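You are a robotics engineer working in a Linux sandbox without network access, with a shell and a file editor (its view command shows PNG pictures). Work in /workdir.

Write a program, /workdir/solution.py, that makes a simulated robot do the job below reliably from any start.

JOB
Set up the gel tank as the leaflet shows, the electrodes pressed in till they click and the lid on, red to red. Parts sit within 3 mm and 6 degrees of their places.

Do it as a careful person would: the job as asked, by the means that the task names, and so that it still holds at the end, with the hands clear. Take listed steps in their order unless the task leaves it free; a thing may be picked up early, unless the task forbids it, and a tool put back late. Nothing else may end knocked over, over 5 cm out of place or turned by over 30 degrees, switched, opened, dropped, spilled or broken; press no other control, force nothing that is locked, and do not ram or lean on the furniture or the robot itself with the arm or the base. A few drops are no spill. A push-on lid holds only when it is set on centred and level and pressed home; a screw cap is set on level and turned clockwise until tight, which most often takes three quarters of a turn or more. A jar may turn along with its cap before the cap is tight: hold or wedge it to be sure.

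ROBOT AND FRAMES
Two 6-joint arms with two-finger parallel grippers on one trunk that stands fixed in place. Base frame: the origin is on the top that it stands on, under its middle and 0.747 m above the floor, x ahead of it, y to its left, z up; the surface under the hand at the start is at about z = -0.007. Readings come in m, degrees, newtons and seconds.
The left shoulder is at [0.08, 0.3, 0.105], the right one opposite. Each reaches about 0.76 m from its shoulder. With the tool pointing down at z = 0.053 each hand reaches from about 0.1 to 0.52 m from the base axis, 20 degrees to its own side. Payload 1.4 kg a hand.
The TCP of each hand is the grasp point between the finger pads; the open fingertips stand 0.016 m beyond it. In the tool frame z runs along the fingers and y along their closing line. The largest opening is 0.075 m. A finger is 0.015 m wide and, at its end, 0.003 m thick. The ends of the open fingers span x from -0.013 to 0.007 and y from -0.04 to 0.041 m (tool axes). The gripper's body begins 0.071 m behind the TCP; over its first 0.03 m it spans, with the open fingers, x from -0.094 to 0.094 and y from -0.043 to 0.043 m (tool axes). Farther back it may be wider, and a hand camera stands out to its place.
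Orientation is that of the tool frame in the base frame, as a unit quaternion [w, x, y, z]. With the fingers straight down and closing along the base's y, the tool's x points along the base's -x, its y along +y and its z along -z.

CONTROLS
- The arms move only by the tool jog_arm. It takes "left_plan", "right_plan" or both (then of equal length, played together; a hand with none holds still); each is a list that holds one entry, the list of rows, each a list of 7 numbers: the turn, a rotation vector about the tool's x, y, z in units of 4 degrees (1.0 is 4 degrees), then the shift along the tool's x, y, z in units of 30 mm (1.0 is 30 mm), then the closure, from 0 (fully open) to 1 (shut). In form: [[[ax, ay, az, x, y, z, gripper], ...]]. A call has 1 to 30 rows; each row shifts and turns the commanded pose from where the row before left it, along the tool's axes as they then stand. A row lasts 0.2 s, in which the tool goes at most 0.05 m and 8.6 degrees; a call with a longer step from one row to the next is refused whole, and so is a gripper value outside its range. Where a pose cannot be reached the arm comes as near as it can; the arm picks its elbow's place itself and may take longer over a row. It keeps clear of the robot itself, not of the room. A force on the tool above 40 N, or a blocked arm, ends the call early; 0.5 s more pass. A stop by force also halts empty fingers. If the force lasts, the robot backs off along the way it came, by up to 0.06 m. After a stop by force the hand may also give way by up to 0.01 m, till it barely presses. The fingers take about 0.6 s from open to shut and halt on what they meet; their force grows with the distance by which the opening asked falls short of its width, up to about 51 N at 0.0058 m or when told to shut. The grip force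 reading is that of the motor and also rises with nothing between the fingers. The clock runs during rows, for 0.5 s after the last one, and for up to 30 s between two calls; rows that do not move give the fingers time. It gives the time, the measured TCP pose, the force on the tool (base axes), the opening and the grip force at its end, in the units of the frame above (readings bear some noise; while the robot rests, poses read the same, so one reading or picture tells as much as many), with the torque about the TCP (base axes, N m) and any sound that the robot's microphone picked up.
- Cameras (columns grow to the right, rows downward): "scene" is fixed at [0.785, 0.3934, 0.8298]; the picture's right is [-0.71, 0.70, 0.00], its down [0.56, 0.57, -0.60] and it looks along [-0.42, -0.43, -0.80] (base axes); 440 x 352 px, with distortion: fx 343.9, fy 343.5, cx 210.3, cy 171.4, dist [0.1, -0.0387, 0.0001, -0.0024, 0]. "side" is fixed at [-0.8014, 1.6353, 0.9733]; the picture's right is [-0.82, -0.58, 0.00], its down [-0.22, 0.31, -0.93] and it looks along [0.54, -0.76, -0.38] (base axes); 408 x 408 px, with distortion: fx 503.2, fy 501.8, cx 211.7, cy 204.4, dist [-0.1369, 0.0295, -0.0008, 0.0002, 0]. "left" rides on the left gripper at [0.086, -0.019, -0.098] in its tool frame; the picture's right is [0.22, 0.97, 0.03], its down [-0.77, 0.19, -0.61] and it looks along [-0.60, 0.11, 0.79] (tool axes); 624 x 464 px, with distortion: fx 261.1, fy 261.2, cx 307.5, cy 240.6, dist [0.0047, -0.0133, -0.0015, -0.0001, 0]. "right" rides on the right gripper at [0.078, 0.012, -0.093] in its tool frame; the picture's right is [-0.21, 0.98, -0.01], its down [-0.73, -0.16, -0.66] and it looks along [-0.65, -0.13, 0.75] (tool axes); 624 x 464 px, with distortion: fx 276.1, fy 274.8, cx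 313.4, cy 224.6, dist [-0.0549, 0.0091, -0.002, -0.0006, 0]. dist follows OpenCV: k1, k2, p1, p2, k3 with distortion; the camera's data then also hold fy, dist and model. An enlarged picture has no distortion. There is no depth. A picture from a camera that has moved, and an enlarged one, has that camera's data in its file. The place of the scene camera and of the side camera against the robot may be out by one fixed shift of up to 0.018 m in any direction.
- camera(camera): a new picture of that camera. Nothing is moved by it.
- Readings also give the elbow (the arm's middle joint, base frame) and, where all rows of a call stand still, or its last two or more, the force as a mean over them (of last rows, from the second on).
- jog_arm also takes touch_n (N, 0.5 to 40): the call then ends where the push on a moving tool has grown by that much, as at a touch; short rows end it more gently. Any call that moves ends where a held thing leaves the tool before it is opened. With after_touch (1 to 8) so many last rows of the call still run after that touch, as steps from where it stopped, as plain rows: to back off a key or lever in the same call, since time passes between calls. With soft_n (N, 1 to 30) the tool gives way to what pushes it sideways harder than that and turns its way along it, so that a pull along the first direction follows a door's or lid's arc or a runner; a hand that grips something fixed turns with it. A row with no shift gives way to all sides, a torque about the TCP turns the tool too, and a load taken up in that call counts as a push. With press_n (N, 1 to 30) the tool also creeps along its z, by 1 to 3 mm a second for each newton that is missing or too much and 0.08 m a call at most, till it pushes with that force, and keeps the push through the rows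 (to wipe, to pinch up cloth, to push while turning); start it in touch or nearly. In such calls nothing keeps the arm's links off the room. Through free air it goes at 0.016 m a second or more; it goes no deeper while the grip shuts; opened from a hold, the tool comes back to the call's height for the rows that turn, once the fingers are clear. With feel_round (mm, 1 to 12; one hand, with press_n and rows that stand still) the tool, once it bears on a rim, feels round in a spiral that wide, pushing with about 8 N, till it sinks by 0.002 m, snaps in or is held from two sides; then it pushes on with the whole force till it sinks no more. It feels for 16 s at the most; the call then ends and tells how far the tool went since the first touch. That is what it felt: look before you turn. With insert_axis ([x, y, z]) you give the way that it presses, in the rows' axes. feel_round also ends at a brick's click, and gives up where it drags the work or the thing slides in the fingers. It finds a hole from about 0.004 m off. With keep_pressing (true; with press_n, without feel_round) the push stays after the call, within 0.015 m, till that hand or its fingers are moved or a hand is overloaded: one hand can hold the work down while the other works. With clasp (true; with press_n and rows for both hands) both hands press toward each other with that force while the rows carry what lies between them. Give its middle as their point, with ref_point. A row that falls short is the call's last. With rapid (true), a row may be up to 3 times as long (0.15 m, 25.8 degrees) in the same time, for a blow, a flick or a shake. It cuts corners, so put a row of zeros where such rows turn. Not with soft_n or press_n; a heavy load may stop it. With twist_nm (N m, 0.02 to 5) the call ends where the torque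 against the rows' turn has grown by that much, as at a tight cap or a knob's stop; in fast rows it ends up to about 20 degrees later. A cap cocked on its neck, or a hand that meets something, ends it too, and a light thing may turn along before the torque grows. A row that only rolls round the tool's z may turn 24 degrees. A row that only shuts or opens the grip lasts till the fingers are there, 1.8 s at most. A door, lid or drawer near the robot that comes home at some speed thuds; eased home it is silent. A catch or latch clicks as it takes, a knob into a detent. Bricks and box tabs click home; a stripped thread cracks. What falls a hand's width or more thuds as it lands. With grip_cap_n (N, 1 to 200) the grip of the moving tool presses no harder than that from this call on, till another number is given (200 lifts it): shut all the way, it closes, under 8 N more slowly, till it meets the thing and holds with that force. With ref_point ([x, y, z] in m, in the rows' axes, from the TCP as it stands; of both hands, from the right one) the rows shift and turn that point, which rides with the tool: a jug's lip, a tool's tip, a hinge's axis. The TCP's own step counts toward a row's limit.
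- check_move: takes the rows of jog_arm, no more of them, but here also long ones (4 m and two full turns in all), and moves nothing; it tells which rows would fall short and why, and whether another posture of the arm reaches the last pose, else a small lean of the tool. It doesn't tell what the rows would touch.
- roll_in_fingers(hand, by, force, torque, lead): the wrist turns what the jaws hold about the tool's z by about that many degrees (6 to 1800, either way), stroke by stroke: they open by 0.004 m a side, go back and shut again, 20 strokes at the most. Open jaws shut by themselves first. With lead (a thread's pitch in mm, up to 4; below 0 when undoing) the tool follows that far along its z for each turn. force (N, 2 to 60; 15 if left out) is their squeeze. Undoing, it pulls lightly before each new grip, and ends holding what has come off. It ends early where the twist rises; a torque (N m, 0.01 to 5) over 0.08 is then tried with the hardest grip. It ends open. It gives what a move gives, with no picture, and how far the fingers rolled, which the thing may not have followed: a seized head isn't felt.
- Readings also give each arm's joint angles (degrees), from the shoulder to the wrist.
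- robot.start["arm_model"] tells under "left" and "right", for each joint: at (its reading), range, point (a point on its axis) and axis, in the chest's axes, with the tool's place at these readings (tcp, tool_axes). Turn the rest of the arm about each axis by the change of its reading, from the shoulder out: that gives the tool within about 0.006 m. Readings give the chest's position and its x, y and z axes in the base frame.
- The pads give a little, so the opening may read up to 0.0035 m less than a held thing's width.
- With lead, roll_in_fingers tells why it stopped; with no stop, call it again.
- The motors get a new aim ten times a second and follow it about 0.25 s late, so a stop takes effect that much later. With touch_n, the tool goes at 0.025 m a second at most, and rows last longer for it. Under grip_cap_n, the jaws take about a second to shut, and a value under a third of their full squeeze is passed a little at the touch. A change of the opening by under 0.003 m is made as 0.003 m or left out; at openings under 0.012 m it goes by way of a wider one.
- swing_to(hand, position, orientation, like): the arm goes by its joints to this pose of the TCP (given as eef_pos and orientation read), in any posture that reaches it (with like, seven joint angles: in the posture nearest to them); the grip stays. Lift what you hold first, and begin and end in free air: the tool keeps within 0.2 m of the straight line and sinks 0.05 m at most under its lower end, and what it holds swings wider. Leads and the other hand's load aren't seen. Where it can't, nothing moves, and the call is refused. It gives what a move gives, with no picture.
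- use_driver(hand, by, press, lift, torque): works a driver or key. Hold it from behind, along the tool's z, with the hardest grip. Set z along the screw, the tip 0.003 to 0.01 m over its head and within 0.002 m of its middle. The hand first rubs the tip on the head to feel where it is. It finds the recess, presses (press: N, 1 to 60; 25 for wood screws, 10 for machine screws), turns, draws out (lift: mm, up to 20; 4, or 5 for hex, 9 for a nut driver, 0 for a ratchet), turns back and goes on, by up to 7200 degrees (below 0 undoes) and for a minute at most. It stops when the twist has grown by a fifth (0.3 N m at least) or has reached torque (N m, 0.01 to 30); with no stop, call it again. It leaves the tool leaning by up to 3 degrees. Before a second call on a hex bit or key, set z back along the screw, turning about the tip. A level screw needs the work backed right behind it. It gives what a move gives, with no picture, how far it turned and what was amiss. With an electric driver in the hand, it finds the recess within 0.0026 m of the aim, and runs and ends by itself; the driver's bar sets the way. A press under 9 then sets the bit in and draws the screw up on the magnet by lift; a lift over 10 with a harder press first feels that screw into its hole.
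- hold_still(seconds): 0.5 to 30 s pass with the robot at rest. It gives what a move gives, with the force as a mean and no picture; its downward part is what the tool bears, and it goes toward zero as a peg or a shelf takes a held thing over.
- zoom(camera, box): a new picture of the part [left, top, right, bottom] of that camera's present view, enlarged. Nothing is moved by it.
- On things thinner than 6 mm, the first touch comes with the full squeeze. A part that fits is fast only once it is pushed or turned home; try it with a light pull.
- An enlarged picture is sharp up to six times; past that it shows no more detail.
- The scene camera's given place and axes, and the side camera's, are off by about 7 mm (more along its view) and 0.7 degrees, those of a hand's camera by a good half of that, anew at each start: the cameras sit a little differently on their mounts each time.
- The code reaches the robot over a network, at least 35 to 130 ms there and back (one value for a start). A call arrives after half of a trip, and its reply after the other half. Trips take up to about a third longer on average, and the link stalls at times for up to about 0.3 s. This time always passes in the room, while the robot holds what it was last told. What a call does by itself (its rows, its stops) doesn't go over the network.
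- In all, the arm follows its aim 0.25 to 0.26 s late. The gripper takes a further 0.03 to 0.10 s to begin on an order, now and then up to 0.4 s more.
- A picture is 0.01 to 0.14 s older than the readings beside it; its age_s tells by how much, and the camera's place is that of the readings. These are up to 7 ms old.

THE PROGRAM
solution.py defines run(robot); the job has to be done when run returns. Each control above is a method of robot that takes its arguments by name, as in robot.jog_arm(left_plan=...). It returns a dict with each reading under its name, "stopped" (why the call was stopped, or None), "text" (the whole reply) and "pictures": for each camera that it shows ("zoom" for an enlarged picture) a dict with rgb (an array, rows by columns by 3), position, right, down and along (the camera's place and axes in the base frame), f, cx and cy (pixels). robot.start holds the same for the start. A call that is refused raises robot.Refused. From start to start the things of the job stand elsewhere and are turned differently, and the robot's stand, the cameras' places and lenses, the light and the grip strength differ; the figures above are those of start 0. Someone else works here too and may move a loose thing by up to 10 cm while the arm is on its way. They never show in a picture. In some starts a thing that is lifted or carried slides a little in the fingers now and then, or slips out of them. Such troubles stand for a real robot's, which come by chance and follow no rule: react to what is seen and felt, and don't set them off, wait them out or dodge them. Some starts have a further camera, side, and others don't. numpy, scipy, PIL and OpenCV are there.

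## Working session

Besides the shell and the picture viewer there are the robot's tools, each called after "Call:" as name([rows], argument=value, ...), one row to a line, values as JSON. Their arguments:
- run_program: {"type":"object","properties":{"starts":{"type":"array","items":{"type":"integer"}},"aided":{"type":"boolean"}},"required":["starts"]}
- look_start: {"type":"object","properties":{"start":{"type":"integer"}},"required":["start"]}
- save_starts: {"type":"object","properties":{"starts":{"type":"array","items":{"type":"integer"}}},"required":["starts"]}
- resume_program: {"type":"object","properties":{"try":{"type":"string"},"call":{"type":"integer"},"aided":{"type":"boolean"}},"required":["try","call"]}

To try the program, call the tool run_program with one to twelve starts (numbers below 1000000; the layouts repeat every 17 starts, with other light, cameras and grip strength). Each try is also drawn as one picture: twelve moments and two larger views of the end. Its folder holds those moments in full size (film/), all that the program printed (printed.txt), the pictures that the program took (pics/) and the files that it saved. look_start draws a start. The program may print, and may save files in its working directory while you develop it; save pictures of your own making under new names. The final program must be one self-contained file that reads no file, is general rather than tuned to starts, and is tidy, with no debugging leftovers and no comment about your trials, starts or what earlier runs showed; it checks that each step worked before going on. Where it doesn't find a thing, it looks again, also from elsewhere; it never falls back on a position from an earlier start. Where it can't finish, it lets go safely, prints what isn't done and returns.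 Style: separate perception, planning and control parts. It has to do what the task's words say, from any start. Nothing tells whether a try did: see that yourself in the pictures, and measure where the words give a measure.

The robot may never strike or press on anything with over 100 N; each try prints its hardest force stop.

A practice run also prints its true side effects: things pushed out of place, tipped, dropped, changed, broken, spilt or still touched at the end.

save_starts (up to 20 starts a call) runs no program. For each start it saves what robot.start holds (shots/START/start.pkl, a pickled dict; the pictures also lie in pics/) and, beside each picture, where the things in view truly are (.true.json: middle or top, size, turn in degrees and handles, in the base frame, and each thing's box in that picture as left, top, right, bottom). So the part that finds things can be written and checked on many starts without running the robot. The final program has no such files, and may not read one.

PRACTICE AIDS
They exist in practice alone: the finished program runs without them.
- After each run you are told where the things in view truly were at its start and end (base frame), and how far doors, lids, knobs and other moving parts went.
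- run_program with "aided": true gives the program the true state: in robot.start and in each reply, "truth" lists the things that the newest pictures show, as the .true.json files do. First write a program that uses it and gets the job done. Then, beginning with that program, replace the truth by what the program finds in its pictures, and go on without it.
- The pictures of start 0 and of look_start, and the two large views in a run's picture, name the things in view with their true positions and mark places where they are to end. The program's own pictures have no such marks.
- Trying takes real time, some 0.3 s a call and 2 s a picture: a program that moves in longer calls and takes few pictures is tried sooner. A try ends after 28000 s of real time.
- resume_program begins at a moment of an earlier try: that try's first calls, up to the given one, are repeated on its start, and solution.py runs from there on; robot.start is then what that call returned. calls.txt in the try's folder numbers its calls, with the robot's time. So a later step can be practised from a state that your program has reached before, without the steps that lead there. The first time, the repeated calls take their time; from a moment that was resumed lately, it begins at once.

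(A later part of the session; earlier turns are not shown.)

```bash
cd /workdir && ls && wc -l src/*.py dev/*.py && cat runs/010_start24/trace.txt | head -330
```

```text
__pycache__
build.sh
dev
mont.py
pics
runs
shots
solution.py
src
start0
tmp
   135 src/a_geometry.py
   221 src/b_kit.py
   327 src/c_vision.py
   294 src/d_world.py
   176 src/f_planning.py
   199 src/g_control.py
    72 dev/base.py
    42 dev/camerr.py
    53 dev/dimfit.py
    43 dev/fingfit.py
    10 dev/fric.py
    24 dev/geo.py
    23 dev/logger.py
    39 dev/off.py
    22 dev/ov1.py
    21 dev/regr.py
   211 dev/shapes.py
    11 dev/show.py
    10 dev/show2.py
     6 dev/sub.py
    28 dev/t_col.py
    31 dev/t_stats.py
    28 dev/t_survey.py
    47 dev/trace.py
     6 dev/truth.py
  2079 total
1   move l 15 [260. 300. 200.] err [ 0.9  0.8 -1.1  0.2  0.3 -0.1] f [0.3, 0.3, -0.1]  {"left joints allow a turn about the tool's z of": [130.0, -130.0]}
2   move r 12 [ 297. -139.  125.] err [ 1.6 -1.  -0.3 -0.   0.1 -0.1] f [1.5, -0.5, 0.3]  {"right joints allow a turn about the tool's z of": [100.0, -140.0]}
3    look r tank+0.62/175(6.9,3.0) tray-0.46/77 red e+0.69/115(14.0,1.7) black-0.47/16 blue-0.10/65 green+0.54/99(20.2,0.7) orang+0.52/142(10.9,1.7) first+0.59/67(2.7,0.7) secon-0.49/25
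4   move r 15 [ 360. -364.  126.] err [ 1.2  1.5 -0.2 -0.  -0.3 -0. ] f [-1.3, 0.0, 0.1]  {"right joints allow a turn about the tool's z of": [130.0, -110.0]}
5    look r tray+0.53/113(5.8,8.1) black-0.21/64 blue+0.44/65(8.1,0.6) green+0.49/25(11.0,1.9) orang+0.48/41(13.9,3.7) first+0.48/55(0.7,1.6) secon+0.48/60(2.6,1.5)
6   move r 11 [ 470. -300.  124.] err [-1.1  1.6  1.5 -0.1 -0.3  0.2] f [-1.9, 0.9, -1.2]  {"right joints allow a turn about the tool's z of": [120.0, -120.0]}
7    look r tray+0.56/216(2.7,1.1) black+0.47/49(12.1,12.3) first+0.54/89(0.9,0.8) secon+0.79/93(1.0,0.9)
8   move r 10 [ 418. -489.  124.] err [-0.5 -2.  -1.2 -0.3  0.4 -0.2] f [-0.5, 0.5, -0.1]  {"right joints allow a turn about the tool's z of": [140.0, -100.0]}
9    look r tray+0.67/174(2.2,0.8) black-0.51/23 first+0.58/77(2.3,0.4) secon+0.55/80(2.0,1.7)
10   move r 15 [ 277. -430.  124.] err [ 1.2 -0.5  1.5  0.3  0.4  0. ] f [1.0, -1.0, 0.5]  {"right joints allow a turn about the tool's z of": [140.0, -100.0]}
11    look r tray+0.56/144(1.2,0.6) black-0.07/7 blue+0.54/58(4.8,1.4) green+0.53/73(1.8,0.5) orang+0.52/67(1.6,1.4) first-0.42/24 secon-0.40/36
12   move r 11 [ 260. -300.  200.] err [ 1.2  0.2 -1.5  0.  -0.2 -0.3] f [0.5, -0.8, 1.3]  {"right joints allow a turn about the tool's z of": [130.0, -130.0]}
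13   move l 15 [294.  45. 125.] err [-1.6  1.6  2.3  0.1  0.3  0.2] f [-0.5, 0.6, -0.7]  {"left joints allow a turn about the tool's z of": [140.0, -100.0]}
14    look l tank+0.48/190(17.0,4.6) tray+0.36/43(3.0,0.9) lid+0.63/119(6.5,0.5) red e+0.55/67(3.4,0.9) black+0.61/94(1.1,0.9) green-0.32/50 first+0.65/60(1.8,1.8) secon+0.46/31(1.7,6.6)
15   move l 12 [280. -87. 126.] err [-2.2 -0.8 -1.2  0.1  0.2  0.1] f [-0.8, 1.6, -0.5]  {"left joints allow a turn about the tool's z of": [150.0, -90.0]}
16    look l tank+0.60/172(1.5,0.6) tray+0.35/73(3.7,1.0) lid+0.53/68(2.0,0.6) red e+0.62/97(3.9,0.5) blue+0.39/50(8.4,3.9) green-0.31/83 orang-0.29/62 first-0.53/14 secon-0.43/22
17   move l 8 [365.  37. 126.] err [ 2.2 -2.4 -0.3 -0.2 -0.4 -0. ] f [2.1, -2.1, 0.7]  {"left joints allow a turn about the tool's z of": [140.0, -100.0]}
18    look l tank+0.57/217(3.1,0.6) tray+0.42/127(2.8,0.3) lid+0.70/133(0.9,0.4) red e+0.59/27(5.0,0.6) black+0.71/19(1.1,0.8) first+0.58/50(8.5,5.4)
18 TAKE red electrode right lean -6 open 24 [265.  61.   3.]
19   move l 17 [260. 300. 200.] err [-0.9  0.7  1.3  0.4  0.   0.2] f [1.3, -0.2, 1.3]  {"left joints allow a turn about the tool's z of": [120.0, -130.0]}
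20   move r 20 [261. 101. 117.] err [ 0.6  1.1  0.7 -0.2 -0.   0.2] f [0.0, -0.9, -0.6]  {"right joints allow a turn about the tool's z of": [60.0, -50.0]}
21    look r tank+0.53/201(3.3,0.9) tray+0.46/100(3.2,0.5) lid+0.62/75(1.8,0.2) red e+0.63/81(1.1,0.2) black+0.68/54(1.5,0.5) first+0.60/49(6.0,2.6)
22    zoom r red e+0.63/145(0.7,0.7)
23   move r 4 [263.  60. 116.] err [-0.  -1.  -4.7 -0.   0.3 -0.2] f [0.2, 0.2, 0.2]  {"right joints allow a turn about the tool's z of": [60.0, -180.0]}
24   move r 3 [263.  60.  84.] err [-0.7 -0.2  0.4 -0.1 -0.   0.4] f [0.1, 1.2, 1.5]  {"right joints allow a turn about the tool's z of": [60.0, -180.0]}
25    look r tank+0.52/202(1.0,0.3) tray+0.48/103(3.4,0.4) lid+0.60/79(1.4,0.3) red e+0.63/98(0.7,0.4) black+0.68/92(0.9,0.1) first+0.66/76(5.0,1.3)
26    zoom r red e+0.65/145(0.4,0.3)
27   move r 1 [263.  60.  79.] err [-0.2 -1.2 -1.7 -0.2  0.2 -0.1] f [0.1, 0.9, -0.8]  {"right joints allow a turn about the tool's z of": [60.0, -180.0]}
28   move r 1 [263.  60.  79.] err [-1.3 -0.3 -0.7 -0.1  0.1  0.1] f [0.0, -0.7, -0.2]  {"right joints allow a turn about the tool's z of": [60.0, -180.0]}
29   move r 1 [263.  60.  79.] err [ 0.3 -0.8 -0.7  0.  -0.   0. ] f [1.0, 0.0, -0.1]  {"right joints allow a turn about the tool's z of": [60.0, -180.0]}
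30   move r 1 [263.  60.  79.] err [-0.7 -0.2 -0.4  0.  -0.   0.1] f [-0.5, 0.3, -0.4]  {"right joints allow a turn about the tool's z of": [60.0, -180.0]}
31   move r 1 [263.  60.  79.] err [ 1.2  0.5  3.6  0.3 -0.1 -0.2] f [-0.6, -1.2, -0.1]  {"right joints allow a turn about the tool's z of": [60.0, -180.0]}
32   move r 1 [263.  60.  79.] err [ 0.2  0.7  2.6  0.1 -0.3  0.1] f [1.1, 2.9, 1.2]  {"right joints allow a turn about the tool's z of": [60.0, -180.0]}
33   move r 3 [263.  60.  56.] err [-0.1  0.6  1.7  0.1  0.2 -0.2] f [0.2, -0.8, 0.0]  {"right joints allow a turn about the tool's z of": [60.0, -180.0]}
34   grip 0.0089 54.0 [262.7  60.1  57.2] f [-0.5, -1.1, 0.9] {"right joints allow a turn about the tool's z of": [60.0, -180.0]}
35   move r 4 [263.  60.  87.] err [ 0.2 -0.6 -2.8 -0.3  0.2  0.1] f [-0.9, -0.4, -0.2]  {"right joints allow a turn about the tool's z of": [60.0, -180.0]}
36    look r tank+0.51/199(1.2,0.5) tray+0.46/102(2.6,0.4) lid+0.64/82(0.6,0.1) red e+0.69/77(0.7,0.6) black+0.69/93(0.4,0.2) first+0.66/77(4.9,1.5)
37    zoom r red e+0.65/104(0.5,0.2)
37   in hand [ 0.  -1.2 -0.5 -0.2  0.3 -0.2]
38   move r 18 [ 280. -213.  151.] err [ 0.4 -1.3 -1.4  0.2  0.2 -0.4] f [0.8, 0.4, 0.4]  {"right joints allow a turn about the tool's z of": [110.0, -140.0]}
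39    look r tank+0.60/168(1.2,0.4) tray+0.52/37(1.6,0.3) lid+0.70/47(1.9,0.5) red e+0.70/74(0.4,0.1) blue+0.44/72(2.4,0.6) green+0.37/61(1.1,0.7) orang-0.29/74 first+0.47/48(1.1,0.6) secon+0.55/45(0.9,0.8)
40   move r 4 [ 280. -213.  111.] err [-1.5 -0.3 -2.4  0.   0.2 -0. ] f [2.0, 1.5, 1.6]  {"right joints allow a turn about the tool's z of": [100.0, -140.0]}
41   move r 1 [ 280. -213.  111.] err [-1.5 -0.1 -2.9 -0.1  0.2  0.3] f [1.1, 0.5, 0.7]  {"right joints allow a turn about the tool's z of": [110.0, -140.0]}
42   move r 1 [ 280. -213.  111.] err [ 1.4  0.   0.7  0.  -0.2 -0.1] f [-2.0, 0.1, -1.3]  {"right joints allow a turn about the tool's z of": [100.0, -140.0]}
43   move r 1 [ 280. -213.  111.] err [ 0.4  1.   0.5 -0.1 -0.2 -0. ] f [1.1, 0.4, -0.5]  {"right joints allow a turn about the tool's z of": [100.0, -140.0]}
44    look r tank+0.60/191(1.0,0.4) tray+0.46/30(6.3,0.7) lid+0.70/42(2.6,0.3) red e+0.56/72(0.5,0.4) blue+0.52/87(0.9,0.8) green+0.38/72(0.5,0.6) orang+0.37/86(0.3,0.2) first+0.48/53(0.8,0.5) secon+0.61/44(1.6,1.4)
45    zoom r red e+0.63/86(0.9,0.3) tank+0.60/222(0.4,0.3)
46   move r 1 [ 280. -213.  106.] err [-0.1  0.1 -0.3  0.1 -0.4 -0. ] f [0.2, 0.3, 0.6]  {"right joints allow a turn about the tool's z of": [110.0, -140.0]}
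47    look r tank+0.60/190(0.5,0.2) tray+0.45/29(1.9,0.9) lid+0.68/42(2.4,0.5) red e+0.55/76(0.9,0.2) blue+0.50/85(0.9,0.3) green+0.40/74(0.6,0.4) orang+0.36/90(1.0,0.1) first+0.55/53(0.7,0.9) secon+0.61/43(2.1,1.4)
48    zoom r red e+0.61/91(0.4,0.1) tank+0.61/230(0.3,0.3)
49   move r 11 [ 280. -213.   64.] err [-0.9 -0.3  5.7 -0.1  0.3  0.2] f [0.5, 0.9, 1.0] {'touching': True, 'touch_n': 8} {'stopped': "stopped in row 12 (right hand): the force on the tool changed by as much as was asked; the commanded pose now lies on the row's line, as far along as the tool got", "right joints allow a turn about the tool's z of": [110.0, -140.0], 'stopped in row 12 (right hand)': "the force on the tool changed by as much as was asked; the commanded pose now lies on the row's line, as far along as the tool got"}
50    look r tank+0.58/194(0.6,0.1) lid+0.64/28(1.0,0.5) red e-0.40/64 blue+0.58/83(0.5,0.4) green+0.49/83(0.2,0.4) orang+0.44/117(0.6,0.5) first+0.56/58(0.7,0.6) secon+0.55/42(3.7,2.2)
51   press (28, 2) {} [ 279.1 -212.2   66.1] f [-0.7, -0.7, 27.0] {"right joints allow a turn about the tool's z of": [110.0, -140.0], 'heard': 'snap'}
52   grip 0.0189 0.1 [ 282.  -207.7   59.8] f [0.3, 0.4, -0.3] {'stopped': 'stopped in row 1 (right hand): the force on the tool passed its limit at 51 N (the readings are from after the stop); the commanded pose is now the measured one', "right joints allow a turn about the tool's z of": [100.0, -140.0], 'stops so far': '1, the hardest at 51 N', 'stopped in row 1 (right hand)': 'the force on the tool passed its limit at 51 N (the readings are from after the stop); the commanded pose is now the measured one'}
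53   move r 3 [ 282. -208.   95.] err [ 0.6 -0.7 -1.4 -0.2  0.1 -0.1] f [-0.7, -0.5, -1.9]  {"right joints allow a turn about the tool's z of": [100.0, -140.0], 'stops so far': '1, the hardest at 51 N'}
54    look r tank+0.59/192(0.8,0.2) lid+0.70/42(2.9,0.3) red e+0.52/70(1.4,1.2) blue+0.50/88(0.6,0.3) green+0.45/79(0.6,0.2) orang+0.39/106(0.5,0.3) first+0.52/56(0.6,0.4) secon+0.58/43(1.9,1.6)
55    zoom r red e+0.63/89(0.6,0.8) tank+0.59/228(0.2,0.2)
55 SEATED red electrode [ 0.5  0.6  1.3  0.2 -0.1  0.6] scale 0.965
55 TAKE black electrode left lean -12 open 24 [264. 124.   5.]
56   move r 9 [ 260. -300.  200.] err [-0.1  2.1 -0.4 -0.3  0.2  0.3] f [0.2, 1.0, -1.1]  {"right joints allow a turn about the tool's z of": [130.0, -130.0], 'stops so far': '1, the hardest at 51 N'}
57   move l 12 [258. 163. 117.] err [ 1.9 -0.8  1.  -0.  -0.2 -0.2] f [0.7, 0.2, 1.2]  {"left joints allow a turn about the tool's z of": [160.0, -90.0], 'stops so far': '1, the hardest at 51 N'}
58    look l tank+0.48/210(4.3,0.3) lid+0.60/80(2.1,0.5) black+0.64/96(0.7,0.3)
59    zoom l black+0.60/146(0.3,0.2)
60   move l 4 [260. 123. 117.] err [ 0.1  0.9 -2.3  0.5  0.4 -0.1] f [-0.5, 1.0, 0.1]  {"left joints allow a turn about the tool's z of": [170.0, -80.0], 'stops so far': '1, the hardest at 51 N'}
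61   move l 3 [260. 123.  82.] err [ 0.2  0.1 -0.4  0.3  0.4  0.2] f [0.4, -0.1, 0.8]  {"left joints allow a turn about the tool's z of": [170.0, -80.0], 'stops so far': '1, the hardest at 51 N'}
62    look l tank+0.50/249(1.4,0.3) lid+0.56/80(0.7,0.3) black+0.52/115(0.8,0.6)
63    zoom l black+0.51/149(1.2,0.2)
64   move l 1 [260. 123.  78.] err [-0.  -0.1 -1.2  0.2  0.2 -0.1] f [-0.4, -0.8, 0.7]  {"left joints allow a turn about the tool's z of": [170.0, -80.0], 'stops so far': '1, the hardest at 51 N'}
65   move l 2 [260. 123.  55.] err [-0.2  0.8 -1.6  0.2  0.2  0. ] f [-1.6, -0.4, 0.8]  {"left joints allow a turn about the tool's z of": [170.0, -80.0], 'stops so far': '1, the hardest at 51 N'}
66   move l 1 [260. 123.  55.] err [-1.1 -0.1 -1.3  0.1  0.2 -0.1] f [0.6, -0.7, -0.3]  {"left joints allow a turn about the tool's z of": [170.0, -80.0], 'stops so far': '1, the hardest at 51 N'}
67   move l 1 [260. 123.  55.] err [0.4 0.9 0.  0.2 0.2 0. ] f [-0.1, -0.1, -1.2]  {"left joints allow a turn about the tool's z of": [170.0, -80.0], 'stops so far': '1, the hardest at 51 N'}
68   move l 1 [260. 123.  55.] err [-0.3 -0.3  0.5  0.  -0.1 -0.1] f [1.2, -0.7, 1.0]  {"left joints allow a turn about the tool's z of": [170.0, -80.0], 'stops so far': '1, the hardest at 51 N'}
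69   grip 0.0089 53.4 [259.6 122.7  55.6] f [1.7, -0.9, 0.0] {"left joints allow a turn about the tool's z of": [170.0, -80.0], 'stops so far': '1, the hardest at 51 N'}
70   move l 4 [260. 123.  86.] err [-0.   0.4  0.9 -0.5 -0.2  0.2] f [0.2, 0.0, -0.8]  {"left joints allow a turn about the tool's z of": [170.0, -80.0], 'stops so far': '1, the hardest at 51 N'}
71    look l tank+0.47/244(2.0,0.4) lid+0.56/86(0.6,0.4) black+0.63/76(0.9,1.2)
72    zoom l black+0.66/91(1.3,0.9)
72   in hand [-0.1  0.  -0.6 -0.  -0.1 -0. ]
73   move l 16 [273. -36. 150.] err [ 1.2  1.   3.  -0.2 -0.1  0.1] f [-1.7, 1.6, -0.4]  {"left joints allow a turn about the tool's z of": [40.0, -60.0], 'stops so far': '1, the hardest at 51 N'}
74    look l tank+0.47/163(0.3,0.1) tray+0.40/137(2.9,0.5) lid+0.56/104(1.8,0.7) red e+0.51/110(1.0,1.0) black+0.54/77(0.7,0.6) green+0.46/23(1.1,4.6) first+0.57/46(11.6,3.3)
75   move l 4 [273. -36. 111.] err [ 0.8  0.3  2.8 -0.1 -0.3  0.2] f [0.0, 0.4, -0.9]  {"left joints allow a turn about the tool's z of": [180.0, -60.0], 'stops so far': '1, the hardest at 51 N'}
76    look l tank+0.48/174(0.4,0.3) tray+0.43/151(1.8,0.7) lid+0.54/105(1.6,0.7) red e+0.65/77(0.8,0.9) black+0.53/75(0.3,0.1)
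77    zoom l black+0.60/88(0.4,0.5) tank+0.49/216(0.2,0.2)
78   move l 1 [273. -36. 106.] err [ 0.8 -0.5 -1.1 -0.   0.  -0.2] f [1.7, -2.6, 1.9]  {"left joints allow a turn about the tool's z of": [180.0, -60.0], 'stops so far': '1, the hardest at 51 N'}
79   move l 1 [273. -36. 106.] err [-0.5  0.8 -1.4  0.3  0.3  0.2] f [-2.0, 3.7, -3.1]  {"left joints allow a turn about the tool's z of": [180.0, -60.0], 'stops so far': '1, the hardest at 51 N'}
80   move l 1 [273. -36. 106.] err [ 0.4 -0.7  0.   0.1 -0.2 -0.2] f [-2.3, 2.9, -2.3]  {"left joints allow a turn about the tool's z of": [180.0, -60.0], 'stops so far': '1, the hardest at 51 N'}
81   move l 1 [273. -36. 106.] err [ 1.6 -1.   0.8 -0.3 -0.1  0. ] f [-0.5, -0.7, 0.6]  {"left joints allow a turn about the tool's z of": [180.0, -60.0], 'stops so far': '1, the hardest at 51 N'}
82   move l 1 [273. -36. 106.] err [-0.8  1.1 -1.   0.3 -0.1 -0. ] f [1.7, -2.4, 0.3]  {"left joints allow a turn about the tool's z of": [180.0, -60.0], 'stops so far': '1, the hardest at 51 N'}
83   move l 1 [273. -36. 106.] err [ 0.1  1.4 -0.4  0.1  0.1  0.2] f [-0.2, 0.3, -1.4]  {"left joints allow a turn about the tool's z of": [180.0, -60.0], 'stops so far': '1, the hardest at 51 N'}
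84    look l tank+0.43/167(1.5,0.3) tray+0.44/159(1.6,0.9) lid+0.57/99(1.7,0.6) red e+0.71/67(1.1,0.7) black+0.50/74(0.5,0.4)
85    zoom l black+0.61/87(0.3,0.3) tank+0.51/204(0.2,0.2)
86   move l 1 [273. -36. 106.] err [ 0.3 -1.   1.2 -0.1 -0.1 -0.1] f [-2.5, 3.3, -2.1]  {"left joints allow a turn about the tool's z of": [180.0, -60.0], 'stops so far': '1, the hardest at 51 N'}
87   move l 1 [273. -36. 106.] err [ 0.7 -0.6  0.9 -0.2  0.1  0. ] f [3.1, -2.8, 0.5]  {"left joints allow a turn about the tool's z of": [180.0, -60.0], 'stops so far': '1, the hardest at 51 N'}
88   move l 1 [273. -36. 106.] err [ 0.4 -0.5 -1.  -0.  -0.2 -0. ] f [0.2, -0.6, -0.1]  {"left joints allow a turn about the tool's z of": [180.0, -60.0], 'stops so far': '1, the hardest at 51 N'}
< truncated lines 133-273 >
...joints allow a turn about the tool's z of": [150.0, -90.0], 'stops so far': '1, the hardest at 51 N'}
219   move r 1 [ 281. -391.   46.] err [-0.4  0.1 -0.2 -0.1 -0.1 -0.1] f [0.7, 0.1, 0.7]  {"right joints allow a turn about the tool's z of": [150.0, -100.0], 'stops so far': '1, the hardest at 51 N'}
220   grip 0.003 53.3 [ 280.7 -391.4   46.1] f [-0.1, 0.0, 0.3] {"right joints allow a turn about the tool's z of": [150.0, -100.0], 'stops so far': '1, the hardest at 51 N'}
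221   move r 4 [ 281. -391.   76.] err [ 1.   0.2 -1.4 -0.   0.1  0. ] f [0.1, -0.6, -2.3]  {"right joints allow a turn about the tool's z of": [150.0, -100.0], 'stops so far': '1, the hardest at 51 N'}
222    look r red e-0.30/29 blue+0.60/53(1.0,0.9) green+0.47/78(0.7,0.3) orang+0.53/66(1.1,0.5)
223    zoom r blue+0.60/77(1.8,0.7)
223   in hand [0.4 0.2 2.  0.1 0.2 0. ]
224   move r 22 [277. -96. 140.] err [-0.3  1.1  1.4  0.5  0.7  0. ] f [0.4, -1.0, -0.8]  {"right joints allow a turn about the tool's z of": [80.0, -160.0], 'stops so far': '1, the hardest at 51 N'}
225    look r tank+0.46/119(1.6,0.4) tray+0.57/209(1.8,0.9) lid+0.63/93(0.3,0.4) red e+0.58/76(0.6,0.8) black+0.47/70(1.4,1.4) blue+0.58/54(0.6,0.2) green+0.44/87(1.0,0.8) orang+0.38/88(0.9,2.3) first-0.33/77 secon+0.50/53(1.1,0.9)
226   move r 5 [277. -96.  88.] err [ 0.6  1.6 -0.4  0.1  0.1 -0. ] f [0.5, 0.6, 1.0]  {"right joints allow a turn about the tool's z of": [80.0, -160.0], 'stops so far': '1, the hardest at 51 N'}
227   move r 1 [277. -96.  88.] err [ 0.2 -0.  -1.   0.   0.4 -0. ] f [0.4, 0.9, 0.3]  {"right joints allow a turn about the tool's z of": [80.0, -160.0], 'stops so far': '1, the hardest at 51 N'}
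228    look r tank+0.48/113(1.0,0.1) tray+0.62/215(0.7,0.4) lid+0.61/87(0.8,0.3) red e+0.63/72(0.1,0.3) black+0.53/78(0.9,0.9) blue+0.61/53(0.5,0.3) green+0.57/116(0.2,0.6) orang+0.61/74(0.5,2.1) first-0.24/85 secon+0.46/62(0.1,0.9)
229    zoom r blue+0.66/71(0.4,0.1) tank+0.52/141(0.2,0.2)
230   move r 1 [277. -96.  83.] err [-0.  -0.3 -0.2 -0.2  0.1 -0.1] f [0.6, 0.3, 0.2]  {"right joints allow a turn about the tool's z of": [80.0, -160.0], 'stops so far': '1, the hardest at 51 N'}
231    look r tank+0.45/112(0.3,0.1) tray+0.56/216(0.5,0.3) lid+0.59/84(0.7,0.2) red e+0.65/73(0.2,0.4) black+0.50/82(0.7,0.7) blue+0.56/53(0.3,0.3) green+0.56/120(0.3,0.4) orang+0.61/70(0.6,1.4) first-0.18/87 secon+0.47/63(0.8,1.1)
232    zoom r blue+0.70/70(0.2,0.1) tank+0.50/136(0.1,0.1)
233   move r 4 [277. -96.  67.] err [-0.3  0.1  4.3  0.1 -0.1 -0. ] f [1.1, -1.2, 5.1] {'touching': True, 'touch_n': 8} {"right joints allow a turn about the tool's z of": [80.0, -160.0], 'stops so far': '1, the hardest at 51 N'}
234    look r tank+0.45/109(0.4,0.1) tray+0.60/214(0.9,0.5) lid+0.58/74(0.7,0.2) red e+0.65/76(0.3,0.7) black+0.51/85(0.5,0.4) blue+0.48/50(0.1,0.2) green+0.59/125(0.5,0.4) orang+0.62/54(0.4,0.9) first-0.22/89 secon+0.50/65(0.8,0.8)
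235   grip 0.013 0.1 [276.9 -95.6  71. ] f [0.5, 1.1, 0.9] {"right joints allow a turn about the tool's z of": [80.0, -160.0], 'stops so far': '1, the hardest at 51 N'}
236   move r 3 [277. -96. 106.] err [ 0.6 -0.3 -1.1 -0.1  0.   0.1] f [-0.1, -0.2, -0.4]  {"right joints allow a turn about the tool's z of": [80.0, -160.0], 'stops so far': '1, the hardest at 51 N'}
237    look r tank+0.48/110(0.6,0.2) tray+0.65/209(0.8,0.2) lid+0.63/94(0.7,0.2) red e+0.58/70(1.3,1.0) black+0.48/79(1.0,1.1) blue+0.55/41(1.5,1.0) green+0.54/104(0.6,0.3) orang+0.54/88(0.3,1.8) first-0.21/83 secon+0.47/59(0.3,0.1)
238    zoom r blue+0.63/70(1.6,0.7) tank+0.53/138(0.2,0.1)
238 SEATED blue comb [-0.2 -0.6  1.5 -0.4  0.2  0. ] scale 0.965
238 TAKE green comb right lean 0 open 18 [ 279. -304.    7.]
239   move r 11 [ 276. -264.  116.] err [-1.5 -1.2  0.3 -0.6 -0.1 -0.1] f [0.3, 1.2, 1.3]  {"right joints allow a turn about the tool's z of": [120.0, -130.0], 'stops so far': '1, the hardest at 51 N'}
240    look r tank+0.56/147(0.7,0.4) tray+0.53/224(1.4,0.4) red e+0.52/76(1.7,0.4) blue+0.59/94(0.7,0.6) green+0.37/59(0.4,0.9) orang+0.32/67(0.6,0.6) first-0.11/23 secon+0.44/57(2.3,0.9)
241    zoom r green+0.57/123(0.9,0.3)
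242   move r 4 [ 278. -304.  116.] err [-2.  -1.5 -0.5 -0.   0.  -0. ] f [-0.8, 1.6, 0.5]  {"right joints allow a turn about the tool's z of": [130.0, -120.0], 'stops so far': '1, the hardest at 51 N'}
243   move r 4 [ 278. -304.   75.] err [ 0.6  0.2  0.4 -0.2 -0.1  0.1] f [0.0, 0.4, 0.1]  {"right joints allow a turn about the tool's z of": [130.0, -120.0], 'stops so far': '1, the hardest at 51 N'}
244    look r tank+0.51/154(1.3,0.3) tray+0.66/102(0.9,0.2) red e+0.57/79(1.0,0.4) green+0.46/62(0.4,0.9) orang+0.38/70(0.9,0.4) secon+0.52/68(0.5,0.7)
245    zoom r green+0.49/94(0.5,0.3)
246   move r 1 [ 278. -304.   64.] err [-0.5  0.4  0.2  0.   0.1  0.2] f [-0.2, -0.4, 0.7]  {"right joints allow a turn about the tool's z of": [130.0, -120.0], 'stops so far': '1, the hardest at 51 N'}
247   move r 1 [ 278. -304.   64.] err [ 0.5 -0.4 -0.3  0.  -0.2 -0.2] f [-0.8, 0.2, 0.3]  {"right joints allow a turn about the tool's z of": [130.0, -120.0], 'stops so far': '1, the hardest at 51 N'}
248   move r 1 [ 278. -304.   64.] err [-0.   0.5 -0.6  0.1  0.2  0.2] f [-0.2, 0.6, -0.1]  {"right joints allow a turn about the tool's z of": [130.0, -120.0], 'stops so far': '1, the hardest at 51 N'}
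249   move r 1 [ 278. -304.   64.] err [ 0.2 -0.3  0.1 -0.1 -0.2  0.1] f [0.9, 0.4, 0.1]  {"right joints allow a turn about the tool's z of": [130.0, -120.0], 'stops so far': '1, the hardest at 51 N'}
250   move r 2 [ 278. -304.   47.] err [-0.6  0.  -0.2 -0.   0.2 -0.1] f [0.1, -0.2, 0.1]  {"right joints allow a turn about the tool's z of": [130.0, -120.0], 'stops so far': '1, the hardest at 51 N'}
251   grip 0.003 53.8 [ 277.5 -304.7   46.3] f [0.2, 1.0, 1.6] {"right joints allow a turn about the tool's z of": [130.0, -120.0], 'stops so far': '1, the hardest at 51 N'}
252   move r 4 [ 278. -305.   76.] err [ 0.5  0.2 -1.2 -0.  -0.1  0. ] f [0.6, -0.8, -0.4]  {"right joints allow a turn about the tool's z of": [130.0, -120.0], 'stops so far': '1, the hardest at 51 N'}
253    look r tank+0.49/154(0.8,0.1) tray+0.66/104(1.2,0.3) red e+0.56/79(1.2,0.5) green+0.63/54(1.4,0.7) orang+0.37/71(1.0,0.2) secon+0.51/67(0.6,0.6)
254    zoom r green+0.56/87(1.9,0.3)
254   in hand [ 0.4  0.3  2.2 -0.1  0.3 -0.2]
255   move r 15 [ 278. -125.  139.] err [ 0.4  0.   0.5 -0.1  0.4 -0.2] f [-0.4, -0.7, -0.9]  {"right joints allow a turn about the tool's z of": [90.0, -160.0], 'stops so far': '1, the hardest at 51 N'}
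256    look r tank+0.47/112(1.0,0.4) tray+0.54/210(1.8,0.8) lid+0.67/90(0.6,0.3) red e+0.55/70(0.6,0.6) black+0.53/70(0.8,1.5) blue+0.54/56(3.3,1.1) green+0.58/57(0.8,0.7) orang+0.35/99(0.8,1.8) first-0.34/80 secon+0.59/54(0.7,1.1)
257   move r 5 [ 278. -125.   88.] err [0.5 0.1 1.2 0.  0.  0.1] f [-1.9, -1.0, 0.4]  {"right joints allow a turn about the tool's z of": [90.0, -160.0], 'stops so far': '1, the hardest at 51 N'}
258    look r tank+0.50/102(0.8,0.2) tray+0.57/205(0.7,0.5) lid+0.63/70(0.5,0.2) red e+0.59/90(0.8,0.8) black+0.57/86(1.1,1.3) blue+0.44/62(0.8,1.6) green+0.56/56(0.6,0.3) orang+0.50/141(0.4,1.2) first-0.21/69 secon+0.53/60(0.6,0.2)
259    zoom r green+0.62/75(0.2,0.1) tank+0.51/125(0.4,0.1)
260   move r 1 [ 278. -126.   83.] err [ 0.6 -1.  -0.  -0.   0.4 -0.1] f [0.8, 0.6, 0.5]  {"right joints allow a turn about the tool's z of": [90.0, -160.0], 'stops so far': '1, the hardest at 51 N'}
261   move r 1 [ 278. -126.   83.] err [ 0.1  0.1 -0.  -0.   0.4  0. ] f [1.1, -0.6, 0.2]  {"right joints allow a turn about the tool's z of": [90.0, -160.0], 'stops so far': '1, the hardest at 51 N'}
262    look r tank+0.52/108(0.8,0.3) tray+0.55/208(0.5,0.5) lid+0.64/63(0.8,0.0) red e+0.60/87(1.0,0.7) black+0.57/85(1.1,1.0) blue+0.47/63(0.7,1.2) green+0.49/57(0.3,0.4) orang+0.51/143(0.4,1.1) first-0.20/71 secon+0.47/60(0.6,0.7)
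263    zoom r green+0.55/75(0.5,0.2) tank+0.51/129(0.3,0.1)
264   move r 4 [ 278. -126.   67.] err [-0.2 -0.   4.5  0.4 -0.5 -0. ] f [0.7, 0.6, 6.7] {'touching': True, 'touch_n': 8} {"right joints allow a turn about the tool's z of": [90.0, -160.0], 'stops so far': '1, the hardest at 51 N'}
265    look r tank+0.45/108(0.6,0.2) tray+0.54/201(0.8,0.3) lid+0.62/58(1.0,0.3) red e+0.62/86(0.8,0.5) black+0.60/86(0.5,1.0) blue+0.40/64(3.1,1.6) green+0.48/54(0.9,0.7) orang+0.57/135(0.7,1.3) first-0.23/72 secon+0.48/63(1.0,1.0)
266   grip 0.013 0.1 [ 278.5 -125.3   70.3] f [-0.2, -0.9, 0.8] {"right joints allow a turn about the tool's z of": [90.0, -160.0], 'stops so far': '1, the hardest at 51 N'}
267   move r 3 [ 279. -125.  105.] err [ 0.   0.4 -3.1  0.1 -0.2 -0.1] f [-1.6, -1.9, -2.3]  {"right joints allow a turn about the tool's z of": [90.0, -160.0], 'stops so far': '1, the hardest at 51 N'}
268    look r tank+0.50/103(0.9,0.2) tray+0.62/199(0.9,0.2) lid+0.63/75(0.5,0.2) red e+0.58/85(0.8,0.9) black+0.58/83(0.6,1.1) blue+0.56/61(1.9,1.4) green+0.55/52(1.0,1.4) orang+0.48/131(0.6,1.5) first-0.22/66 secon+0.56/59(0.9,0.4)
269    zoom r green+0.60/70(1.5,1.0) tank+0.52/126(0.3,0.2)
269 SEATED green comb [-0.4 -0.9  2.2 -0.7  0.2  0. ] scale 0.966
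269 TAKE orange comb right lean 0 open 18 [ 281. -348.    7.]
270   move r 13 [ 278. -308.  116.] err [-3.1  0.6  1.8 -0.4  0.3 -0.3] f [0.4, 0.1, 0.7]  {"right joints allow a turn about the tool's z of": [130.0, -120.0], 'stops so far': '1, the hardest at 51 N'}
271    look r tank+0.54/147(1.3,0.4) tray+0.56/153(1.5,0.3) red e+0.53/66(2.6,1.1) green+0.57/102(0.7,1.2) orang+0.39/60(0.4,0.4) secon+0.51/63(0.7,0.8)
272    zoom r orang+0.54/143(0.9,0.2)
273   move r 4 [ 280. -348.  116.] err [-1.1 -0.7  2.1 -0.5 -0.2  0.2] f [-0.7, 1.0, -0.4]  {"right joints allow a turn about the tool's z of": [140.0, -110.0], 'stops so far': '1, the hardest at 51 N'}
274   move r 4 [ 280. -348.   75.] err [-0.4 -0.8  0.9 -0.1 -0.1  0. ] f [1.3, -0.2, 0.4]  {"right joints allow a turn about the tool's z of": [140.0, -110.0], 'stops so far': '1, the hardest at 51 N'}
275    look r tank+0.41/193(0.5,0.6) red e+0.56/93(0.6,0.5) orang+0.50/56(1.6,0.7) secon+0.50/28(2.2,2.7)
276    zoom r orang+0.67/92(0.4,0.4)
277   move r 1 [ 280. -348.   64.] err [ 0.6 -0.3 -1.1  0.1  0.   0.1] f [0.2, 0.0, 1.9]  {"right joints allow a turn about the tool's z of": [140.0, -110.0], 'stops so far': '1, the hardest at 51 N'}
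278   move r 1 [ 280. -348.   64.] err [ 0.3 -0.2 -0.9  0.   0.2  0.1] f [-0.9, -0.4, 0.3]  {"right joints allow a turn about the tool's z of": [140.0, -110.0], 'stops so far': '1, the hardest at 51 N'}
279   move r 2 [ 280. -348.   47.] err [-0.  -0.4 -0.2 -0.1  0.   0. ] f [-0.4, -0.1, 0.7]  {"right joints allow a turn about the tool's z of": [140.0, -110.0], 'stops so far': '1, the hardest at 51 N'}
280   grip 0.003 54.1 [ 279.3 -347.8   46. ] f [0.3, -0.9, 1.6] {"right joints allow a turn about the tool's z of": [140.0, -110.0], 'stops so far': '1, the hardest at 51 N'}
281   move r 4 [ 279. -348.   76.] err [-0.1  1.3 -0.9  0.1  0.  -0.2] f [-0.4, -0.4, -0.6]  {"right joints allow a turn about the tool's z of": [140.0, -110.0], 'stops so far': '1, the hardest at 51 N'}
282    look r tank+0.41/191(0.5,0.4) red e+0.58/92(0.5,0.6) orang+0.60/56(1.1,0.7) secon+0.55/28(2.0,2.9)
283    zoom r orang+0.58/93(1.7,0.7)
283   in hand [ 0.5  0.3  2.3 -0.4  0.2  0. ]
284   move r 17 [ 279. -155.  139.] err [ 2.7  2.2  0.2  0.3  0.4 -0.1] f [-0.2, -0.9, -0.8]  {"right joints allow a turn about the tool's z of": [90.0, -150.0], 'stops so far': '1, the hardest at 51 N'}
285    look r tank+0.48/110(1.5,0.3) tray+0.49/195(1.2,0.7) lid+0.70/75(0.9,0.3) red e+0.49/62(0.5,0.5) black+0.52/69(0.8,1.5) blue+0.44/58(2.8,0.8) green+0.37/57(2.3,0.9) orang+0.55/60(0.1,0.6) first-0.21/63 secon+0.65/71(0.9,1.3)
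286   move r 5 [ 280. -155.   88.] err [ 1.   2.4  1.4  0.2  0.2 -0. ] f [0.0, -0.7, 0.4]  {"right joints allow a turn about the tool's z of": [90.0, -150.0], 'stops so far': '1, the hardest at 51 N'}
287   move r 1 [ 280. -155.   88.] err [-0.7 -1.3 -2.1 -0.2  0.3 -0. ] f [0.9, 1.1, 0.6]  {"right joints allow a turn about the tool's z of": [90.0, -150.0], 'stops so far': '1, the hardest at 51 N'}
288   move r 1 [ 280. -155.   88.] err [-1.4 -0.2 -1.5 -0.3  0.4  0.1] f [0.1, -0.7, -0.2]  {"right joints allow a turn about the tool's z of": [90.0, -150.0], 'stops so far': '1, the hardest at 51 N'}
289   move r 1 [ 280. -155.   88.] err [ 1.5  0.2 -0.1  0.1 -0.  -0.4] f [0.4, 0.5, -0.4]  {"right joints allow a turn about the tool's z of": [90.0, -150.0], 'stops so far': '1, the hardest at 51 N'}
290   move r 1 [ 280. -155.   88.] err [-0.8 -0.5  0.2  0.1 -0.3  0.1] f [1.3, 1.2, 0.6]  {"right joints allow a turn about the tool's z of": [90.0, -150.0], 'stops so far': '1, the hardest at 51 N'}
291    look r tank+0.48/103(0.6,0.2) tray+0.51/214(0.6,0.4) lid+0.69/47(1.3,0.3) red e+0.57/83(0.6,0.2) black+0.63/87(0.6,1.1) blue+0.47/68(0.5,0.5) green+0.54/62(0.9,1.4) orang+0.53/54(0.5,0.2) first-0.13/75 secon+0.53/57(1.5,1.7)
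292    zoom r orang+0.60/70(0.7,0.1) tank+0.54/120(0.4,0.1)
293   move r 1 [ 280. -155.   83.] err [-0.7 -0.3  1.   0.3 -0.1 -0.2] f [-0.4, 0.1, 0.5]  {"right joints allow a turn about the tool's z of": [90.0, -150.0], 'stops so far': '1, the hardest at 51 N'}
294   move r 1 [ 280. -155.   83.] err [-0.   0.1 -1.  -0.1  0.3  0.1] f [-0.2, -0.6, -0.9]  {"right joints allow a turn about the tool's z of": [90.0, -150.0], 'stops so far': '1, the hardest at 51 N'}
295    look r tank+0.48/102(0.5,0.3) tray+0.53/204(0.8,0.5) lid+0.69/46(2.8,0.5) red e+0.56/82(0.4,0.9) black+0.64/92(0.6,0.9) blue+0.49/69(0.4,0.6) green+0.56/64(0.8,1.1) orang+0.55/53(0.7,0.5) first-0.15/77 secon+0.52/58(0.7,0.8)
296    zoom r orang+0.60/67(0.8,0.3) tank+0.53/117(0.3,0.0)
297   move r 4 [ 280. -155.   67.] err [-0.8  0.7  5.2 -0.1  0.2 -0. ] f [2.0, 0.1, 6.8] {'touching': True, 'touch_n': 8} {"right joints allow a turn about the tool's z of": [90.0, -150.0], 'stops so far': '1, the hardest at 51 N'}
298    look r tank+0.47/106(0.7,0.3) tray+0.51/202(0.6,0.3) lid+0.71/44(1.8,0.5) red e+0.56/91(0.6,0.2) black+0.63/100(0.3,0.9) blue+0.46/69(0.4,0.4) green+0.57/66(1.3,1.3) orang+0.39/49(0.6,0.3) first-0.19/81 secon+0.50/55(0.8,1.1)
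299   grip 0.013 0.0 [ 279.5 -153.6   69.5] f [0.6, 0.5, 1.5] {"right joints allow a turn about the tool's z of": [90.0, -150.0], 'stops so far': '1, the hardest at 51 N'}
300   move r 3 [ 279. -154.  105.] err [-1.2 -0.  -1.4 -0.1  0.4  0. ] f [2.1, 1.0, -0.3]  {"right joints allow a turn about the tool's z of": [90.0, -150.0], 'stops so far': '1, the hardest at 51 N'}
301    look r tank+0.53/100(0.7,0.2) tray+0.59/202(1.0,0.1) lid+0.68/54(0.9,0.2) red e+0.55/70(0.7,0.3) black+0.57/92(0.4,1.0) blue+0.54/65(1.4,0.4) green+0.59/64(1.3,0.6) orang+0.46/43(1.6,1.0) first-0.16/71 secon+0.59/58(0.6,0.4)
302    zoom r orang+0.57/58(1.2,0.9) tank+0.56/121(0.4,0.1)
302 SEATED orange comb [-0.2  1.1  2.4  0.5  0.3 -0.5] scale 0.966
```

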